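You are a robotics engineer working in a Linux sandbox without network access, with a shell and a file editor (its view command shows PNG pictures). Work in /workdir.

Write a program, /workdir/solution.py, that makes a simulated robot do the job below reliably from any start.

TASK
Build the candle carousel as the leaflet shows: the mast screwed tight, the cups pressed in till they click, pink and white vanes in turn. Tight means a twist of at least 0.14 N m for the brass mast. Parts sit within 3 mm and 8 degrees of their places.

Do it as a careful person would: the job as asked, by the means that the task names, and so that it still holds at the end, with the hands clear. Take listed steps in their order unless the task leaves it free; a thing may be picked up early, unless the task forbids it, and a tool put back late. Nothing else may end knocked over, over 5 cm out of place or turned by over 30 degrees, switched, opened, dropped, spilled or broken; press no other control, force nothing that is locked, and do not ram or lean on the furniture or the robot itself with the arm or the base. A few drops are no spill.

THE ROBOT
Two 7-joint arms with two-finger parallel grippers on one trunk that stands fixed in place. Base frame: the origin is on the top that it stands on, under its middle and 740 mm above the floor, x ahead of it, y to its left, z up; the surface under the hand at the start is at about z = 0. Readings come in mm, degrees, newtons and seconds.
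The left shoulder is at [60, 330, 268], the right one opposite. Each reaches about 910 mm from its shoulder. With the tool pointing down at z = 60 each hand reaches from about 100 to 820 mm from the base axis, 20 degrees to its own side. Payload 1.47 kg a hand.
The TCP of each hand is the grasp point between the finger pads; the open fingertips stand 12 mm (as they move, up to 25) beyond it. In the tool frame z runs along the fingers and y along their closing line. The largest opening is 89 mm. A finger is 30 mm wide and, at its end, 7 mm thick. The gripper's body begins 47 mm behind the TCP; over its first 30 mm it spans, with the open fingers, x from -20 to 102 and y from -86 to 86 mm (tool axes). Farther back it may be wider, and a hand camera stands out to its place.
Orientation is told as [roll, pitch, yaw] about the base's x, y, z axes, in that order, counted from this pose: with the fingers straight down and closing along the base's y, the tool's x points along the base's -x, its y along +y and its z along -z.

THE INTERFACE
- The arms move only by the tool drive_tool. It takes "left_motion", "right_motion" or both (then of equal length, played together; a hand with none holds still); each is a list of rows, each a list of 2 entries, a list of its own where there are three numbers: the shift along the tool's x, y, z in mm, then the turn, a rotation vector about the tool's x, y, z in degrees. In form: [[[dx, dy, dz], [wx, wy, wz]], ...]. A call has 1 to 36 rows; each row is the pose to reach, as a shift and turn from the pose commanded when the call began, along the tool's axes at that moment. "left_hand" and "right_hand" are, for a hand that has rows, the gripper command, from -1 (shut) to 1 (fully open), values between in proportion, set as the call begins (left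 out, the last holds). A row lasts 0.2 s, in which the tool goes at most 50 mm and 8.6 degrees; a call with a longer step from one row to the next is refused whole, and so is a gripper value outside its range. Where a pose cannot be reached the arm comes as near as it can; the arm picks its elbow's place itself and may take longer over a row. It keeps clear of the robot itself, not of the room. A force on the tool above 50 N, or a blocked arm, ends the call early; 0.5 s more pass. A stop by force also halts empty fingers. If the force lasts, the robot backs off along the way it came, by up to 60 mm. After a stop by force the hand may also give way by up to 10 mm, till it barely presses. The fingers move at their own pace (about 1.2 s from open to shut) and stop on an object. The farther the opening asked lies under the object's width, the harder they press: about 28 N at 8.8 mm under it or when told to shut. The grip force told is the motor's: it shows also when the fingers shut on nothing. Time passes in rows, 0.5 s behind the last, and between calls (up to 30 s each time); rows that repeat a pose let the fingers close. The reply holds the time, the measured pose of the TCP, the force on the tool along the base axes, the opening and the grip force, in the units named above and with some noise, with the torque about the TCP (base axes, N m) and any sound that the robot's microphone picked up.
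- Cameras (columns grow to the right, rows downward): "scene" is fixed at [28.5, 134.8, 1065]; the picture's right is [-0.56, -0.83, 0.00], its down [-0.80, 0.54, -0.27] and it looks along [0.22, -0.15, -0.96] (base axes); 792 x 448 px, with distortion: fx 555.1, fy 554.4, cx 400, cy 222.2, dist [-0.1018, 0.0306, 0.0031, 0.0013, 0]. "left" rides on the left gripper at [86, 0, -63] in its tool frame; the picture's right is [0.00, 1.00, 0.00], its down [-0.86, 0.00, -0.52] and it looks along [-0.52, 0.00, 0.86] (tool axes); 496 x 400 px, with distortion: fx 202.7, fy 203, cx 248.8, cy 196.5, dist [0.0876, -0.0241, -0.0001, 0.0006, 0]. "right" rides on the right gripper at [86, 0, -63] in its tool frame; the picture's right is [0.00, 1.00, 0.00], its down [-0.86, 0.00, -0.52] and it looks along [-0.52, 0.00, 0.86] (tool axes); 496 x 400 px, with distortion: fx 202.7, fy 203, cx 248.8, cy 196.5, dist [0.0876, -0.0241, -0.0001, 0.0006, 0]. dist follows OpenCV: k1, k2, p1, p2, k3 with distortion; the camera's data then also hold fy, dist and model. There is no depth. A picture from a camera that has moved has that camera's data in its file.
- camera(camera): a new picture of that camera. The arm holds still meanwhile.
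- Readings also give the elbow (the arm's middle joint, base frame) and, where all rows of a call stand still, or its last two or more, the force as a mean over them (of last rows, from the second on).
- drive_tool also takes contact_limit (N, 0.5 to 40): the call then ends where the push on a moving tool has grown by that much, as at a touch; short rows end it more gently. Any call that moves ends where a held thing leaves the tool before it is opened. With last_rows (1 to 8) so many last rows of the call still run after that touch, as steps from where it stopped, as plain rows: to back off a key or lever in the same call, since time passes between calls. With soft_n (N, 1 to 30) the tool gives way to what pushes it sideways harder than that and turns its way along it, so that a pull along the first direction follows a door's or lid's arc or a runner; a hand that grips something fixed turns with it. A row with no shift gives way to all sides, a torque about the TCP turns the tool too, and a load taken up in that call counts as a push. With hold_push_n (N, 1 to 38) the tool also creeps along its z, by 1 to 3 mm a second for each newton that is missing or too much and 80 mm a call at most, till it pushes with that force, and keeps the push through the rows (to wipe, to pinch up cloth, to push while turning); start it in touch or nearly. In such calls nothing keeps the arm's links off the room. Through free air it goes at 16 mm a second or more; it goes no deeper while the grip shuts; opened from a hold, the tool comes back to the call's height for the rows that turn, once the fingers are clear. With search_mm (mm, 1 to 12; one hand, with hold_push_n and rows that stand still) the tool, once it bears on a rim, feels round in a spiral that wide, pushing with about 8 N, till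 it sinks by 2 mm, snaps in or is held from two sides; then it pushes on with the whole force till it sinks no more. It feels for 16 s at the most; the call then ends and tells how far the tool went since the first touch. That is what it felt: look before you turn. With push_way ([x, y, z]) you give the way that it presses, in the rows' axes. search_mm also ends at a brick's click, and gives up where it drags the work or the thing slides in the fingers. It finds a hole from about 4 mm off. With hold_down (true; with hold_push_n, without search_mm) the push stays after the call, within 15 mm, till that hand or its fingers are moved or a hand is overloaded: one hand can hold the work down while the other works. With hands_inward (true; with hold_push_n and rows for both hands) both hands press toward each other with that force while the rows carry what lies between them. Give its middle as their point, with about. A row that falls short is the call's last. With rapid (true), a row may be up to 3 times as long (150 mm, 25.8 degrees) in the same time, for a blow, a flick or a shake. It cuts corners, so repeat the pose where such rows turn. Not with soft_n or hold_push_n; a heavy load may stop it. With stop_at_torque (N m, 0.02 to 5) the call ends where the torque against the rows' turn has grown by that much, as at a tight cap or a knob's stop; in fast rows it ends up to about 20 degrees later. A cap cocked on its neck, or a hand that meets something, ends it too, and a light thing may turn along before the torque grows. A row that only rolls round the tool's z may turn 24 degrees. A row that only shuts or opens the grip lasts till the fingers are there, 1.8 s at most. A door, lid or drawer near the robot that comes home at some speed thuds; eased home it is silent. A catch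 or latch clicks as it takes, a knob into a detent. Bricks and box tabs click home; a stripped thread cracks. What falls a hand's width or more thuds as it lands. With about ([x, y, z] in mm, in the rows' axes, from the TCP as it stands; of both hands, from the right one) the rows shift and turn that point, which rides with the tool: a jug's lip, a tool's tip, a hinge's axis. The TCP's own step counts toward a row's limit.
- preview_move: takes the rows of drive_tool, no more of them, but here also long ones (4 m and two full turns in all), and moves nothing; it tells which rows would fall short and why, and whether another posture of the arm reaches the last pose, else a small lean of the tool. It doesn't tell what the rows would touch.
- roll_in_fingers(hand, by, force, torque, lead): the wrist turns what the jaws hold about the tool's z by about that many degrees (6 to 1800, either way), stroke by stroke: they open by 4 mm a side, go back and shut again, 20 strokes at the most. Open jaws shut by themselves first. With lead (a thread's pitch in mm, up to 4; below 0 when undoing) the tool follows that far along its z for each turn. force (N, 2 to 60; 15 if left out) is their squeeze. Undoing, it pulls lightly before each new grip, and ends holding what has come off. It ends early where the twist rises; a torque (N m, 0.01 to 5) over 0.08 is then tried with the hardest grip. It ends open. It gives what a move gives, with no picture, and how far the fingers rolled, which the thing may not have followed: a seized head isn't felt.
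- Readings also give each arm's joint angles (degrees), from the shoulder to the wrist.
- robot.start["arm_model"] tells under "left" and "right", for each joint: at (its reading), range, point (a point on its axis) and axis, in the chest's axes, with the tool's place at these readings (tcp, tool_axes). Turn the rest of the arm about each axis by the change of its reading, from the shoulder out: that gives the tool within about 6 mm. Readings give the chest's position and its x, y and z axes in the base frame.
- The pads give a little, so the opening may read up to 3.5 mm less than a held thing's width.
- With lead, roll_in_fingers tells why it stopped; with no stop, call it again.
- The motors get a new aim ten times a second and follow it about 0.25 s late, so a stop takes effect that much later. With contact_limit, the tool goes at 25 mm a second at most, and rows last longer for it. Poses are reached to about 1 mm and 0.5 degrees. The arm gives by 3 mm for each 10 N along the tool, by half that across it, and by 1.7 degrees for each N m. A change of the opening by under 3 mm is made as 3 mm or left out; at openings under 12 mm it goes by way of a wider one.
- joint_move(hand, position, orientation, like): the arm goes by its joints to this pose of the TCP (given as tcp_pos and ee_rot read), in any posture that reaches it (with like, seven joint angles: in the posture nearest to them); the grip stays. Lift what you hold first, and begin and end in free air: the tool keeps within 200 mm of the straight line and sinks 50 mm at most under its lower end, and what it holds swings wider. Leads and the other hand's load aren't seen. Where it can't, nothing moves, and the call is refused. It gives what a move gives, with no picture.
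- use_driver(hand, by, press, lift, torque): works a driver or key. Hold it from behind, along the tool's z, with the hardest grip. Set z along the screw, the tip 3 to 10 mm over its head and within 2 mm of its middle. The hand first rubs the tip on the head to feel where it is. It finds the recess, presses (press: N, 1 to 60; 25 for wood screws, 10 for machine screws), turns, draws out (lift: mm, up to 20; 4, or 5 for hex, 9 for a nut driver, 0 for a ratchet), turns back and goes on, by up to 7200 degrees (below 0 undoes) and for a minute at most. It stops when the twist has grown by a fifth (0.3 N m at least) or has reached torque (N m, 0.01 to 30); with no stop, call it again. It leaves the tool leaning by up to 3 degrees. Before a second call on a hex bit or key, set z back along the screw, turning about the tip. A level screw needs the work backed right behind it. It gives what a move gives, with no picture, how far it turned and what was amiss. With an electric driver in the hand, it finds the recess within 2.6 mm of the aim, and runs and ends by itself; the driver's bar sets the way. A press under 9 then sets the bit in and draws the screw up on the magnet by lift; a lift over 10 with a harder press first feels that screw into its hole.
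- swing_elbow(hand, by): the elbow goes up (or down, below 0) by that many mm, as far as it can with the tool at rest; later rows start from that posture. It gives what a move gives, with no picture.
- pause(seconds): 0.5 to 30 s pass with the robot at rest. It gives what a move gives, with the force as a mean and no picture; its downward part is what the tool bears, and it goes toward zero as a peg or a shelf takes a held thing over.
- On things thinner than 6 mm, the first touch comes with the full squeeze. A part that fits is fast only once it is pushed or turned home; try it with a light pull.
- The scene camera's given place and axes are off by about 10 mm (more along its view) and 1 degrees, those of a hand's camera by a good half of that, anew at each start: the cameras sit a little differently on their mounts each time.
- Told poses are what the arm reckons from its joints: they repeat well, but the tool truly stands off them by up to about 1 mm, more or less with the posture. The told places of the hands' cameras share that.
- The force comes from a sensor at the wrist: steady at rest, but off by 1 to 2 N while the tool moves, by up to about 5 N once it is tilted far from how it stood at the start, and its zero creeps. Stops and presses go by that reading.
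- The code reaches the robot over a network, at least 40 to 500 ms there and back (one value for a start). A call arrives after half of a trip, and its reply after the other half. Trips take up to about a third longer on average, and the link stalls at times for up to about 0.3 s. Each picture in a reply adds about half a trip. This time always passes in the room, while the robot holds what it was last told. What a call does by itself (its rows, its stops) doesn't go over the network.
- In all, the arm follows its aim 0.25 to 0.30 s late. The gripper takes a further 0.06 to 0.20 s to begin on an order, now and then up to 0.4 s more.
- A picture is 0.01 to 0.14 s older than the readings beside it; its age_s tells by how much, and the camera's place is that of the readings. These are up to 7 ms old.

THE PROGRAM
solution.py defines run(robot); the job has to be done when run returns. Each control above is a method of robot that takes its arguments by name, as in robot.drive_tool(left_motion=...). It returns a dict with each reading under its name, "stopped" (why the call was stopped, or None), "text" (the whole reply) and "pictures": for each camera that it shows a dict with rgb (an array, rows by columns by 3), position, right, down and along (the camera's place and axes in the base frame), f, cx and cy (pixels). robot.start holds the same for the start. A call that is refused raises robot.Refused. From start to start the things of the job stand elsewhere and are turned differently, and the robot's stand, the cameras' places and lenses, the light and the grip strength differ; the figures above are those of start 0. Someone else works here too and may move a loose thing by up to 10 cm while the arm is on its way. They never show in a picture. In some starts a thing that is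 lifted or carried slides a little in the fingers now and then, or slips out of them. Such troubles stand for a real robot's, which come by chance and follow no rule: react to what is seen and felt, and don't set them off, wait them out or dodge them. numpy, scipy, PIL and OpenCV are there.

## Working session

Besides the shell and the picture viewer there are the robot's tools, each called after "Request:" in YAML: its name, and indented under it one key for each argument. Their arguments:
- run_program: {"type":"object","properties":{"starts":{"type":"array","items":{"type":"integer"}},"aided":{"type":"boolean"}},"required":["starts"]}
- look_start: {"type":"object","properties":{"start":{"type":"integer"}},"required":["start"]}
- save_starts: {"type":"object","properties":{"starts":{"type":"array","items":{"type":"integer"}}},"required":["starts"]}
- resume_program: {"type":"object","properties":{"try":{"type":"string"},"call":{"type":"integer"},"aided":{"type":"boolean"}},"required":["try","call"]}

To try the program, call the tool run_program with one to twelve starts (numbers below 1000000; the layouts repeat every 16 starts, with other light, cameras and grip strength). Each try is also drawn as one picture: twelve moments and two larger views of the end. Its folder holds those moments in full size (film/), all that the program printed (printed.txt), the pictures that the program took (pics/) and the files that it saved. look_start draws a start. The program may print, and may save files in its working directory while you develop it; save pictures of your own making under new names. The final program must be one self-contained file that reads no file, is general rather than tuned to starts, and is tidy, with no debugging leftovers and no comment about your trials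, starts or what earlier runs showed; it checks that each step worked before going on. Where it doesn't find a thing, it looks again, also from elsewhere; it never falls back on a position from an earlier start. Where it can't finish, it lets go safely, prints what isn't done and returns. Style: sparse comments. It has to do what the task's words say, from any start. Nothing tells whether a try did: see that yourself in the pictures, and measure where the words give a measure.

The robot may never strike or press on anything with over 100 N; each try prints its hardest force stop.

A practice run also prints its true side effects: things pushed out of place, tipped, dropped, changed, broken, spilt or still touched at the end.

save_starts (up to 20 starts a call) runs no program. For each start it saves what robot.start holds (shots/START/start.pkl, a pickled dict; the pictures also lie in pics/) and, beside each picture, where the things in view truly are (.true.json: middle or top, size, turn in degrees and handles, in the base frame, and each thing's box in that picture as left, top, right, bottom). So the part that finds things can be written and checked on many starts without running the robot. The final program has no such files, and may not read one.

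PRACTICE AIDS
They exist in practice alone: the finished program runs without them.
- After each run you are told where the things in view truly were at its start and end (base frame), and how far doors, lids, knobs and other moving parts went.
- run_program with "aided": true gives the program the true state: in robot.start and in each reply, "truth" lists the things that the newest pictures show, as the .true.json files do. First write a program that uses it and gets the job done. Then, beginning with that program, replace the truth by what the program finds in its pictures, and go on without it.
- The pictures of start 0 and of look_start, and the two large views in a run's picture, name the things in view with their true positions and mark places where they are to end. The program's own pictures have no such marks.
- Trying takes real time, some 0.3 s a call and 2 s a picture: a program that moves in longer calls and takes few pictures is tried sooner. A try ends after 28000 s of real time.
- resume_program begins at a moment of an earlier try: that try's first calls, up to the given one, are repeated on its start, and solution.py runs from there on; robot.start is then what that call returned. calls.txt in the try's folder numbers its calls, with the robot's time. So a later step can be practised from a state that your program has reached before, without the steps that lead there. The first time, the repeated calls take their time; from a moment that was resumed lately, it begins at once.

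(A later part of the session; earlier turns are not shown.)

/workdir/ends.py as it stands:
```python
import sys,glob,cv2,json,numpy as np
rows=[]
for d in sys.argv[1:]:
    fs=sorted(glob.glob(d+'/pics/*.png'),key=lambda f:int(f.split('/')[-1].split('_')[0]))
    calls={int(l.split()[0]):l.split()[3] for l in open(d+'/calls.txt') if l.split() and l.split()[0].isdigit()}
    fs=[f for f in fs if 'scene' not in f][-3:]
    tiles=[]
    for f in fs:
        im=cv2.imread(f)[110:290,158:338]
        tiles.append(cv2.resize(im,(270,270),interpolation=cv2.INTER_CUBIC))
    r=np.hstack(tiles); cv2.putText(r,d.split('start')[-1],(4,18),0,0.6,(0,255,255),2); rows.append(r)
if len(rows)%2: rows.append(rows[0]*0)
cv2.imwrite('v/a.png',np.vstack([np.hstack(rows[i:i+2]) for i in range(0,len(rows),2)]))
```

Request:
run_program:
  starts: [208,209,210,211,212,213,214,215]

```text
start 208: the program ran to its end; ended at 1788 s after 979 calls; force stops 0; side effects: none; picture: runs/067_start208/film.png
truly, at the start (base frame, mm): carousel base middle [322.0, 78.0, 17.0], turned -104.0 degrees; toadstool deck middle [377.0, 364.0, 28.0], turned -92.0 degrees; red chime candle middle [276.0, 389.0, 39.0], turned -92.0 degrees; red chime candle middle [274.0, 349.0, 39.0], turned -92.0 degrees; red chime candle middle [273.0, 309.0, 39.0], turned -92.0 degrees; red chime candle middle [272.0, 269.0, 39.0], turned -92.0 degrees; rotor hub middle [229.0, -141.0, 46.0], turned -90.0 degrees; pink vane middle [429.0, -81.0, 31.0], turned -90.0 degrees; white vane middle [146.0, -131.0, 8.0], turned 101.0 degrees; pink vane middle [180.0, -35.0, 17.0], turned -72.0 degrees; white vane middle [263.0, -276.0, 15.0], turned -69.0 degrees; pink vane middle [317.0, -192.0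, 24.0], turned 138.0 degrees; white vane middle [485.0, -201.0, 8.0], turned -138.0 degrees; brass mast middle [380.0, 276.0, 92.0], turned -92.0 degrees; brass candle cup middle [142.0, 436.0, 13.0], turned 97.0 degrees; brass candle cup middle [152.0, 154.0, 13.0], turned 142.0 degrees
truly, at the end (base frame, mm): carousel base middle [321.0, 79.0, 17.0], turned -120.0 degrees; toadstool deck middle [321.0, 79.0, 68.0], turned -164.0 degrees; red chime candle middle [306.0, 135.0, 62.0], turned 43.0 degrees; red chime candle middle [265.0, 64.0, 62.0], turned 60.0 degrees; red chime candle middle [376.0, 95.0, 62.0], turned -52.0 degrees; red chime candle middle [336.0, 24.0, 62.0], turned -85.0 degrees; rotor hub middle [320.0, 79.0, 192.0], turned 123.0 degrees; pink vane middle [381.0, 83.0, 204.0], turned 3.0 degrees; white vane middle [354.0, 29.0, 204.0], turned -57.0 degrees; pink vane middle [287.0, 130.0, 202.0], turned 123.0 degrees; white vane middle [347.0, 134.0, 203.0], turned 63.0 degrees; pink vane middle [293.0, 25.0, 203.0], turned -117.0 degrees; white vane middle [260.0, 76.0, 202.0], turned -177.0 degrees; brass mast middle [321.0, 79.0, 102.0], turned -148.0 degrees; brass candle cup middle [265.0, 64.0, 26.0], turned 179.0 degrees; brass candle cup middle [305.0, 135.0, 26.0], turned 133.0 degrees
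The carousel is built.

start 209: the program ran to its end; ended at 1990 s after 1084 calls; force stops 0; side effects: none; picture: runs/067_start209/film.png
truly, at the start (base frame, mm): carousel base middle [334.0, 61.0, 17.0], turned -88.0 degrees; toadstool deck middle [378.0, 305.0, 28.0], turned -90.0 degrees; red chime candle middle [275.0, 326.0, 39.0], turned -90.0 degrees; red chime candle middle [276.0, 286.0, 39.0], turned -90.0 degrees; red chime candle middle [276.0, 246.0, 39.0], turned -90.0 degrees; red chime candle middle [276.0, 206.0, 39.0], turned -90.0 degrees; rotor hub middle [89.0, -153.0, 34.0], turned 99.0 degrees; pink vane middle [351.0, -95.0, 19.0], turned 87.0 degrees; white vane middle [182.0, -63.0, 18.0], turned -75.0 degrees; pink vane middle [241.0, -229.0, 24.0], turned 60.0 degrees; white vane middle [177.0, 37.0, 8.0], turned 11.0 degrees; pink vane middle [493.0, -254.0, 8.0], turned -130.0 degrees; white vane middle [327.0, -337.0, 11.0], turned -45.0 degrees; brass mast middle [384.0, 217.0, 92.0], turned -90.0 degrees; brass candle cup middle [219.0, 326.0, 16.0], turned -90.0 degrees; brass candle cup middle [453.0, 76.0, 13.0], turned -39.0 degrees
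truly, at the end (base frame, mm): carousel base middle [334.0, 62.0, 17.0], turned -127.0 degrees; toadstool deck middle [334.0, 62.0, 68.0], turned -142.0 degrees; red chime candle middle [327.0, 119.0, 62.0], turned -17.0 degrees; red chime candle middle [392.0, 69.0, 62.0], turned -12.0 degrees; red chime candle middle [276.0, 54.0, 62.0], turned 15.0 degrees; red chime candle middle [342.0, 4.0, 62.0], turned 134.0 degrees; rotor hub middle [334.0, 62.0, 192.0], turned 70.0 degrees; pink vane middle [393.0, 72.0, 204.0], turned 10.0 degrees; white vane middle [355.0, 118.0, 205.0], turned 68.0 degrees; pink vane middle [295.0, 108.0, 204.0], turned 130.0 degrees; white vane middle [274.0, 51.0, 202.0], turned -170.0 degrees; pink vane middle [313.0, 5.0, 202.0], turned -110.0 degrees; white vane middle [372.0, 15.0, 203.0], turned -50.0 degrees; brass mast middle [334.0, 62.0, 102.0], turned -130.0 degrees; brass candle cup middle [326.0, 119.0, 26.0], turned 2.0 degrees; brass candle cup middle [276.0, 54.0, 26.0], turned 157.0 degrees
Setback: the cup has to be taken afresh.
The carousel is built.

start 210: the program ran to its end; ended at 2203 s after 1182 calls; force stops 0; side effects: none; picture: runs/067_start210/film.png
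truly, at the start (base frame, mm): carousel base middle [383.0, 442.0, 17.0], turned -9.0 degrees; toadstool deck middle [446.0, 754.0, 28.0], turned -87.0 degrees; red chime candle middle [343.0, 770.0, 39.0], turned -87.0 degrees; red chime candle middle [345.0, 730.0, 39.0], turned -87.0 degrees; red chime candle middle [347.0, 690.0, 39.0], turned -87.0 degrees; red chime candle middle [349.0, 650.0, 39.0], turned -87.0 degrees; rotor hub middle [195.0, 199.0, 34.0], turned 134.0 degrees; pink vane middle [199.0, 338.0, 8.0], turned -134.0 degrees; white vane middle [184.0, 534.0, 12.0], turned 162.0 degrees; pink vane middle [558.0, 117.0, 9.0], turned -123.0 degrees; white vane middle [407.0, 38.0, 15.0], turned -160.0 degrees; pink vane middle [520.0, 334.0, 8.0], turned 100.0 degrees; white vane middle [532.0, 83.0, 21.0], turned -55.0 degrees; brass mast middle [457.0, 666.0, 92.0], turned -87.0 degrees; brass candle cup middle [88.0, 635.0, 13.0], turned -96.0 degrees; brass candle cup middle [124.0, 479.0, 13.0], turned 172.0 degrees
truly, at the end (base frame, mm): carousel base middle [384.0, 442.0, 17.0], turned -19.0 degrees; toadstool deck middle [383.0, 442.0, 68.0], turned -170.0 degrees; red chime candle middle [436.0, 468.0, 62.0], turned 93.0 degrees; red chime candle middle [332.0, 416.0, 62.0], turned -172.0 degrees; red chime candle middle [358.0, 494.0, 62.0], turned 95.0 degrees; red chime candle middle [410.0, 390.0, 62.0], turned -5.0 degrees; rotor hub middle [384.0, 442.0, 192.0], turned -155.0 degrees; pink vane middle [433.0, 406.0, 203.0], turned -36.0 degrees; white vane middle [334.0, 476.0, 203.0], turned 145.0 degrees; pink vane middle [329.0, 416.0, 202.0], turned -155.0 degrees; white vane middle [438.0, 467.0, 204.0], turned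 25.0 degrees; pink vane middle [389.0, 502.0, 204.0], turned 85.0 degrees; white vane middle [378.0, 381.0, 202.0], turned -95.0 degrees; brass mast middle [384.0, 442.0, 102.0], turned -59.0 degrees; brass candle cup middle [332.0, 416.0, 26.0], turned -20.0 degrees; brass candle cup middle [358.0, 494.0, 26.0], turned -154.0 degrees
Setback: the left arm fell short.
Setback: the pink vane has to be taken afresh.
The carousel is built.

start 211: the program ran to its end; ended at 1978 s after 983 calls; force stops 0; side effects: none; picture: runs/067_start211/film.png
truly, at the start (base frame, mm): carousel base middle [413.0, 22.0, 17.0], turned -175.0 degrees; toadstool deck middle [436.0, 292.0, 28.0], turned -92.0 degrees; red chime candle middle [335.0, 317.0, 39.0], turned -92.0 degrees; red chime candle middle [334.0, 277.0, 39.0], turned -92.0 degrees; red chime candle middle [333.0, 237.0, 39.0], turned -92.0 degrees; red chime candle middle [331.0, 197.0, 39.0], turned -92.0 degrees; rotor hub middle [553.0, -287.0, 34.0], turned 104.0 degrees; pink vane middle [416.0, -275.0, 24.0], turned -169.0 degrees; white vane middle [598.0, -212.0, 8.0], turned -21.0 degrees; pink vane middle [244.0, -320.0, 16.0], turned -134.0 degrees; white vane middle [213.0, -95.0, 12.0], turned -144.0 degrees; pink vane middle [331.0, -201.0, 20.0], turned 52.0 degrees; white vane middle [333.0, -344.0, 8.0], turned -128.0 degrees; brass mast middle [440.0, 204.0, 92.0], turned -92.0 degrees; brass candle cup middle [291.0, 405.0, 13.0], turned 56.0 degrees; brass candle cup middle [225.0, -6.0, 13.0], turned -47.0 degrees
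truly, at the end (base frame, mm): carousel base middle [414.0, 22.0, 17.0], turned -175.0 degrees; toadstool deck middle [413.0, 22.0, 68.0], turned -159.0 degrees; red chime candle middle [458.0, -15.0, 62.0], turned -150.0 degrees; red chime candle middle [451.0, 66.0, 62.0], turned -93.0 degrees; red chime candle middle [370.0, 59.0, 62.0], turned -18.0 degrees; red chime candle middle [377.0, -23.0, 62.0], turned -83.0 degrees; rotor hub middle [414.0, 22.0, 192.0], turned 138.0 degrees; pink vane middle [426.0, 81.0, 204.0], turned 78.0 degrees; white vane middle [401.0, -38.0, 203.0], turned -102.0 degrees; pink vane middle [356.0, 3.0, 203.0], turned -162.0 degrees; white vane middle [369.0, 62.0, 204.0], turned 138.0 degrees; pink vane middle [459.0, -19.0, 202.0], turned -42.0 degrees; white vane middle [471.0, 41.0, 203.0], turned 18.0 degrees; brass mast middle [414.0, 22.0, 102.0], turned -136.0 degrees; brass candle cup middle [451.0, 66.0, 26.0], turned 5.0 degrees; brass candle cup middle [369.0, 59.0, 26.0], turned -41.0 degrees
The carousel is built.

start 212: the program ran to its end; ended at 1942 s after 1055 calls; force stops 0; side effects: none; picture: runs/067_start212/film.png
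truly, at the start (base frame, mm): carousel base middle [357.0, -55.0, 17.0], turned -90.0 degrees; toadstool deck middle [272.0, 320.0, 16.0], turned -57.0 degrees; red chime candle middle [331.0, 237.0, 39.0], turned -90.0 degrees; red chime candle middle [331.0, 197.0, 39.0], turned -90.0 degrees; red chime candle middle [331.0, 157.0, 39.0], turned -90.0 degrees; red chime candle middle [331.0, 117.0, 39.0], turned -90.0 degrees; rotor hub middle [298.0, -306.0, 46.0], turned 75.0 degrees; pink vane middle [477.0, -332.0, 16.0], turned 92.0 degrees; white vane middle [482.0, -71.0, 8.0], turned 86.0 degrees; pink vane middle [342.0, -201.0, 22.0], turned 49.0 degrees; white vane middle [470.0, -255.0, 15.0], turned -32.0 degrees; pink vane middle [241.0, -461.0, 12.0], turned 177.0 degrees; white vane middle [241.0, -132.0, 15.0], turned 6.0 degrees; brass mast middle [439.0, 127.0, 92.0], turned -90.0 degrees; brass candle cup middle [225.0, 33.0, 13.0], turned 110.0 degrees; brass candle cup middle [189.0, -117.0, 13.0], turned -2.0 degrees
truly, at the end (base frame, mm): carousel base middle [354.0, -58.0, 17.0], turned -115.0 degrees; toadstool deck middle [354.0, -58.0, 68.0], turned -161.0 degrees; red chime candle middle [408.0, -38.0, 62.0], turned 22.0 degrees; red chime candle middle [299.0, -78.0, 62.0], turned -104.0 degrees; red chime candle middle [334.0, -4.0, 62.0], turned -171.0 degrees; red chime candle middle [374.0, -113.0, 62.0], turned -5.0 degrees; rotor hub middle [354.0, -58.0, 192.0], turned -26.0 degrees; pink vane middle [304.0, -91.0, 204.0], turned -146.0 degrees; white vane middle [357.0, -118.0, 205.0], turned -86.0 degrees; pink vane middle [408.0, -84.0, 204.0], turned -26.0 degrees; white vane middle [404.0, -23.0, 202.0], turned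 34.0 degrees; pink vane middle [350.0, 3.0, 201.0], turned 93.0 degrees; white vane middle [299.0, -31.0, 202.0], turned 154.0 degrees; brass mast middle [354.0, -58.0, 102.0], turned -126.0 degrees; brass candle cup middle [408.0, -38.0, 26.0], turned -33.0 degrees; brass candle cup middle [374.0, -113.0, 26.0], turned -41.0 degrees
Setback: the left arm finds no free way.
Setback: the left arm finds no free way.
Setback: the left arm finds no free way.
The carousel is built.

start 213: the program ran to its end; ended at 1942 s after 1006 calls; force stops 0; side effects: none; picture: runs/067_start213/film.png
truly, at the start (base frame, mm): carousel base middle [357.0, 45.0, 17.0], turned -90.0 degrees; toadstool deck middle [452.0, 319.0, 28.0], turned -91.0 degrees; red chime candle middle [350.0, 342.0, 39.0], turned -91.0 degrees; red chime candle middle [350.0, 302.0, 39.0], turned -91.0 degrees; red chime candle middle [349.0, 262.0, 39.0], turned -91.0 degrees; red chime candle middle [349.0, 222.0, 39.0], turned -91.0 degrees; rotor hub middle [300.0, -313.0, 46.0], turned 96.0 degrees; pink vane middle [498.0, -173.0, 31.0], turned -93.0 degrees; white vane middle [313.0, -103.0, 14.0], turned 166.0 degrees; pink vane middle [528.0, -379.0, 12.0], turned -72.0 degrees; white vane middle [152.0, -158.0, 8.0], turned -162.0 degrees; pink vane middle [506.0, -37.0, 8.0], turned 38.0 degrees; white vane middle [578.0, -304.0, 8.0], turned 17.0 degrees; brass mast middle [457.0, 231.0, 92.0], turned -91.0 degrees; brass candle cup middle [208.0, 105.0, 13.0], turned -72.0 degrees; brass candle cup middle [224.0, -59.0, 13.0], turned 83.0 degrees
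truly, at the end (base frame, mm): carousel base middle [355.0, 46.0, 17.0], turned -106.0 degrees; toadstool deck middle [356.0, 46.0, 68.0], turned 15.0 degrees; red chime candle middle [305.0, 17.0, 62.0], turned 101.0 degrees; red chime candle middle [327.0, 97.0, 62.0], turned -5.0 degrees; red chime candle middle [384.0, -5.0, 62.0], turned -165.0 degrees; red chime candle middle [406.0, 74.0, 62.0], turned -54.0 degrees; rotor hub middle [355.0, 45.0, 192.0], turned 28.0 degrees; pink vane middle [357.0, 106.0, 204.0], turned 88.0 degrees; white vane middle [303.0, 78.0, 202.0], turned 148.0 degrees; pink vane middle [301.0, 16.0, 201.0], turned -151.0 degrees; white vane middle [353.0, -15.0, 202.0], turned -92.0 degrees; pink vane middle [406.0, 13.0, 204.0], turned -32.0 degrees; white vane middle [408.0, 74.0, 205.0], turned 28.0 degrees; brass mast middle [355.0, 46.0, 102.0], turned 149.0 degrees; brass candle cup middle [406.0, 74.0, 26.0], turned -27.0 degrees; brass candle cup middle [305.0, 18.0, 26.0], turned 103.0 degrees
Setback: the deck is not where it was.
The carousel is built.

start 214: the program ran to its end; ended at 2043 s after 1096 calls; force stops 0; side effects: none; picture: runs/067_start214/film.png
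truly, at the start (base frame, mm): carousel base middle [362.0, 33.0, 17.0], turned -87.0 degrees; toadstool deck middle [445.0, 311.0, 28.0], turned -89.0 degrees; red chime candle middle [342.0, 331.0, 39.0], turned -89.0 degrees; red chime candle middle [343.0, 291.0, 39.0], turned -89.0 degrees; red chime candle middle [344.0, 251.0, 39.0], turned -89.0 degrees; red chime candle middle [344.0, 211.0, 39.0], turned -89.0 degrees; rotor hub middle [199.0, -251.0, 34.0], turned -175.0 degrees; pink vane middle [326.0, -202.0, 24.0], turned -136.0 degrees; white vane middle [483.0, -320.0, 14.0], turned -56.0 degrees; pink vane middle [241.0, -6.0, 8.0], turned 81.0 degrees; white vane middle [205.0, -128.0, 14.0], turned 161.0 degrees; pink vane middle [312.0, -356.0, 18.0], turned -17.0 degrees; white vane middle [501.0, -19.0, 8.0], turned 79.0 degrees; brass mast middle [452.0, 223.0, 92.0], turned -89.0 degrees; brass candle cup middle [248.0, 432.0, 13.0], turned 147.0 degrees; brass candle cup middle [182.0, 89.0, 13.0], turned 165.0 degrees
truly, at the end (base frame, mm): carousel base middle [361.0, 33.0, 17.0], turned -113.0 degrees; toadstool deck middle [361.0, 33.0, 68.0], turned -155.0 degrees; red chime candle middle [383.0, -20.0, 62.0], turned -134.0 degrees; red chime candle middle [415.0, 55.0, 62.0], turned 17.0 degrees; red chime candle middle [339.0, 87.0, 62.0], turned -151.0 degrees; rotor hub middle [362.0, 34.0, 192.0], turned -157.0 degrees; pink vane middle [369.0, 94.0, 202.0], turned 83.0 degrees; white vane middle [418.0, 58.0, 201.0], turned 23.0 degrees; pink vane middle [410.0, -3.0, 203.0], turned -37.0 degrees; white vane middle [314.0, 70.0, 204.0], turned 143.0 degrees; pink vane middle [306.0, 10.0, 205.0], turned -157.0 degrees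; white vane middle [355.0, -26.0, 205.0], turned -97.0 degrees; brass candle cup middle [307.0, 12.0, 26.0], turned -174.0 degrees; brass candle cup middle [339.0, 87.0, 26.0], turned -7.0 degrees; brass candle cup middle [383.0, -20.0, 26.0], turned -8.0 degrees; brass candle cup middle [415.0, 55.0, 26.0], turned -173.0 degrees
Setback: the cup has been moved.
The carousel is built.

start 215: the program ran to its end; ended at 2478 s after 1320 calls; force stops 0; side effects: none; picture: runs/067_start215/film.png
truly, at the start (base frame, mm): carousel base middle [348.0, -89.0, 17.0], turned -85.0 degrees; toadstool deck middle [451.0, 224.0, 28.0], turned -84.0 degrees; red chime candle middle [347.0, 235.0, 39.0], turned -84.0 degrees; red chime candle middle [352.0, 195.0, 39.0], turned -84.0 degrees; red chime candle middle [356.0, 156.0, 39.0], turned -84.0 degrees; red chime candle middle [360.0, 116.0, 39.0], turned -84.0 degrees; rotor hub middle [206.0, -267.0, 46.0], turned -51.0 degrees; pink vane middle [500.0, -150.0, 8.0], turned 6.0 degrees; white vane middle [510.0, 5.0, 8.0], turned 52.0 degrees; pink vane middle [537.0, -338.0, 8.0], turned -145.0 degrees; white vane middle [205.0, -418.0, 21.0], turned -58.0 degrees; pink vane middle [350.0, -451.0, 17.0], turned 74.0 degrees; white vane middle [380.0, -290.0, 24.0], turned -9.0 degrees; brass mast middle [466.0, 137.0, 92.0], turned -84.0 degrees; brass candle cup middle [105.0, 158.0, 13.0], turned -154.0 degrees; brass candle cup middle [95.0, 72.0, 13.0], turned 86.0 degrees
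truly, at the end (base frame, mm): carousel base middle [345.0, -85.0, 17.0], turned -117.0 degrees; toadstool deck middle [345.0, -84.0, 68.0], turned -132.0 degrees; red chime candle middle [290.0, -102.0, 62.0], turned -165.0 degrees; red chime candle middle [327.0, -29.0, 62.0], turned -56.0 degrees; red chime candle middle [362.0, -140.0, 62.0], turned -155.0 degrees; red chime candle middle [400.0, -67.0, 62.0], turned 29.0 degrees; rotor hub middle [345.0, -85.0, 192.0], turned -28.0 degrees; pink vane middle [398.0, -114.0, 203.0], turned -28.0 degrees; white vane middle [291.0, -57.0, 204.0], turned 152.0 degrees; pink vane middle [293.0, -117.0, 202.0], turned -148.0 degrees; white vane middle [346.0, -146.0, 201.0], turned -89.0 degrees; pink vane middle [343.0, -25.0, 205.0], turned 92.0 degrees; white vane middle [396.0, -54.0, 204.0], turned 32.0 degrees; brass mast middle [345.0, -85.0, 102.0], turned 112.0 degrees; brass candle cup middle [362.0, -140.0, 26.0], turned -133.0 degrees; brass candle cup middle [290.0, -102.0, 26.0], turned 114.0 degrees
Setback: the fingers did not close on the cup.
Setback: the fingers did not close on the cup.
Setback: the fingers did not close on the cup.
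Setback: the left arm finds no free way.
Setback: the left arm finds no free way.
Setback: the left arm finds no free way.
The carousel is built.
```

```bash
cd /workdir && python ends.py runs/067_start* && ls runs/067_start215 && cat runs/067_start215/printed.txt
```

```text
calls.txt
film
film.png
pics
printed.txt
solution.py
Setback: the fingers did not close on the cup.
Setback: the fingers did not close on the cup.
Setback: the fingers did not close on the cup.
Setback: the left arm finds no free way.
Setback: the left arm finds no free way.
Setback: the left arm finds no free way.
The carousel is built.
```

View /workdir/v/a.png

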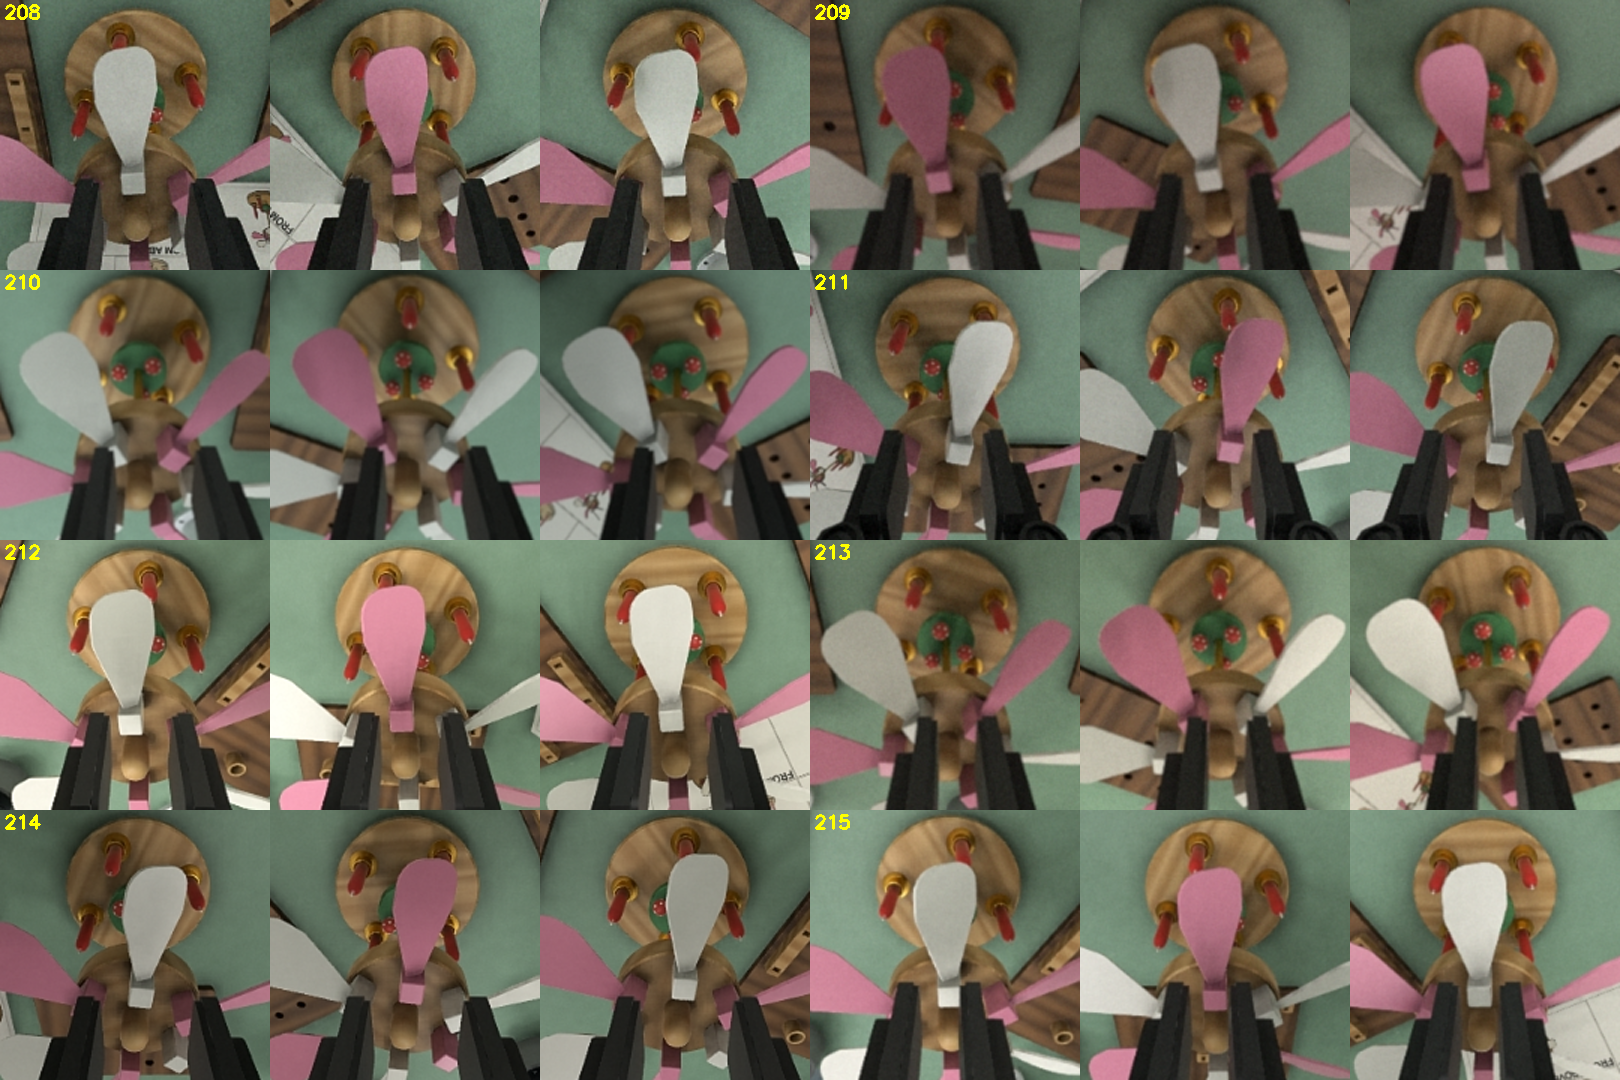

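View /workdir/runs/067_start215/film.png

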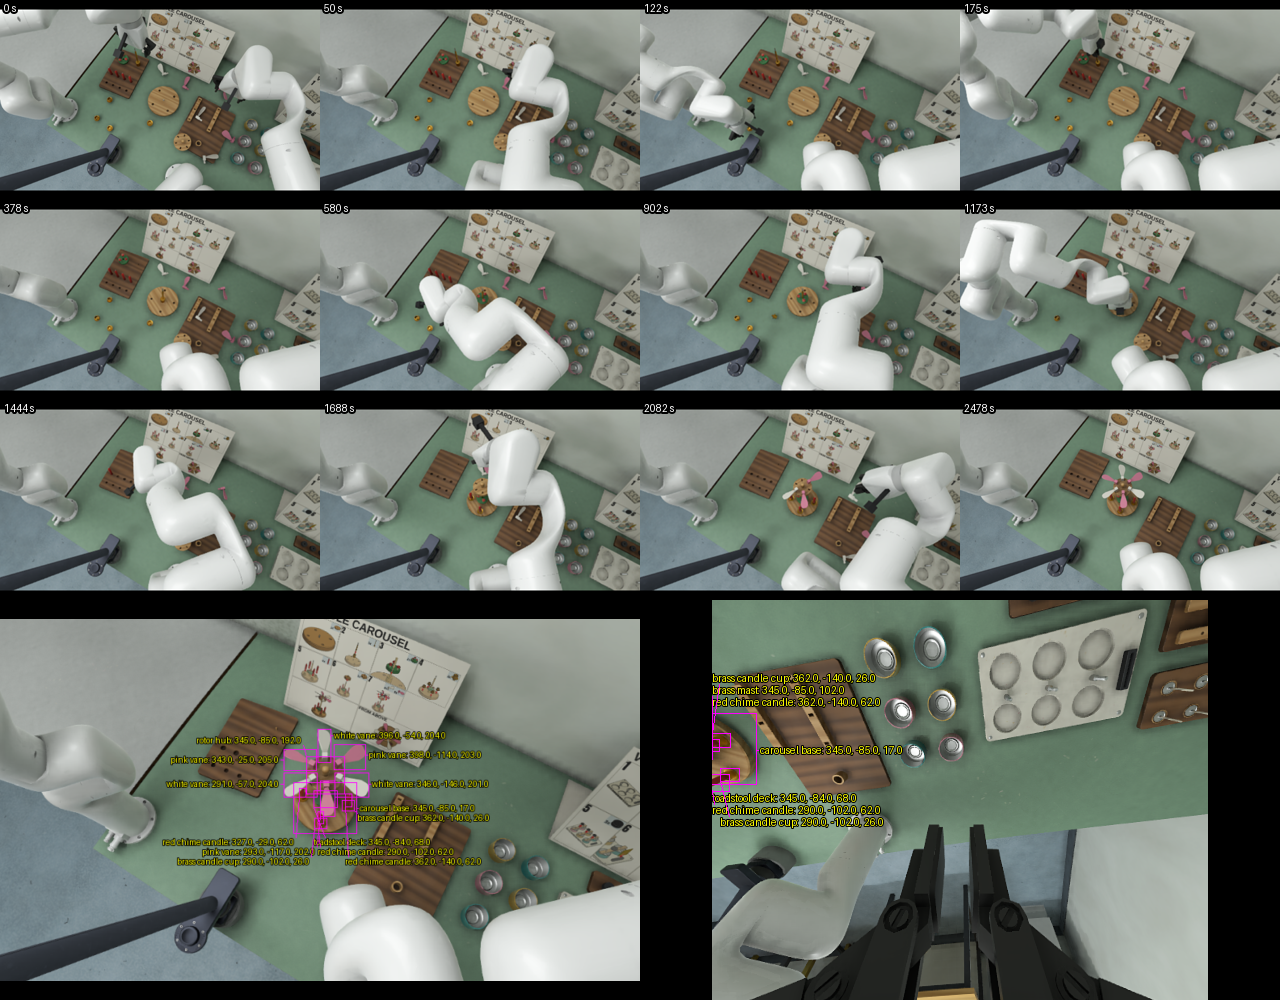

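```bash
cd /workdir && head -c 1200 runs/067_start215/calls.txt; echo; grep -n "did not close\|no free way\|not seen in its place" solution.py; cat pics.py; ls runs/067_start215/pics | wc -l
```

```text
1 1.4 s drive_tool
2 3.1 s drive_tool
3 4.5 s drive_tool
4 6.3 s joint_move
5 8.2 s joint_move
6 9.9 s joint_move
7 14.2 s drive_tool
8 18.4 s drive_tool
9 18.6 s camera
10 20.7 s drive_tool
11 20.9 s camera
12 23.0 s drive_tool
13 23.2 s camera
14 26.0 s drive_tool
15 28.8 s drive_tool
16 29.0 s camera
17 30.6 s drive_tool
18 32.2 s joint_move
19 33.8 s joint_move
20 35.1 s drive_tool
21 35.3 s camera
22 37.6 s drive_tool
23 37.8 s camera
24 40.1 s drive_tool
25 42.5 s drive_tool
26 45.1 s drive_tool
27 45.3 s camera
28 46.9 s drive_tool
29 48.9 s joint_move
30 50.2 s drive_tool
31 50.4 s camera
32 52.7 s drive_tool
33 52.9 s camera
34 55.6 s drive_tool
35 58.4 s drive_tool
36 58.6 s camera
37 61.0 s drive_tool
38 61.2 s camera
39 62.8 s drive_tool
40 64.5 s joint_move
41 66.0 s joint_move
42 67.3 s drive_tool
43 67.6 s camera
44 97.0 s drive_tool
45 99.5 s drive_tool
46 102.2 s joint_move
47 104.1 s joint_move
48 105.8 s joint_move
49 107.9 s drive_tool
50 108.1 s camera
51 111.2 s drive_tool
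52 112.7 s joint_move
53 115.0 s joint_move
54 117.3 s joint_move
55 118.9 s joint_move
56 121.8 s drive_tool
57 122.0 s camera
58 128.5 s drive_tool
59 130.0 s joint_move
60 131.5 s joint_m
1326:        raise Trouble(f"the {self.hand} arm finds no free way")
2050:            raise Trouble(f"the fingers did not close on the {thing.kind}")
2188:        raise Trouble(f"the {thing.kind} is not seen in its place")
2278:                raise Trouble("the fingers did not close on the foot of the mast")
import cv2,glob,json,sys,numpy as np
d=glob.glob('runs/'+sys.argv[1]+'*')[0]; a,b=int(sys.argv[2]),int(sys.argv[3]); w=int(sys.argv[4]) if len(sys.argv)>4 else 200
fs=sorted(glob.glob(d+'/pics/*.png'),key=lambda f:int(f.split('/')[-1].split('_')[0])); t=[]
for f in fs:
    k=int(f.split('/')[-1].split('_')[0])
    if a<=k<=b and 'scene' not in f:
        c=cv2.resize(cv2.imread(f)[100:330,128:368],(w,w*23//24),interpolation=cv2.INTER_AREA); cv2.putText(c,f"{k}{f.split('_')[-1][0]}",(4,18),0,0.5,(0,255,255),2); t.append(c)
n=1600//w
while len(t)%n: t.append(t[0]*0)
cv2.imwrite('v/a.png',np.vstack([np.hstack(t[i:i+n]) for i in range(0,len(t),n)]))
494
```

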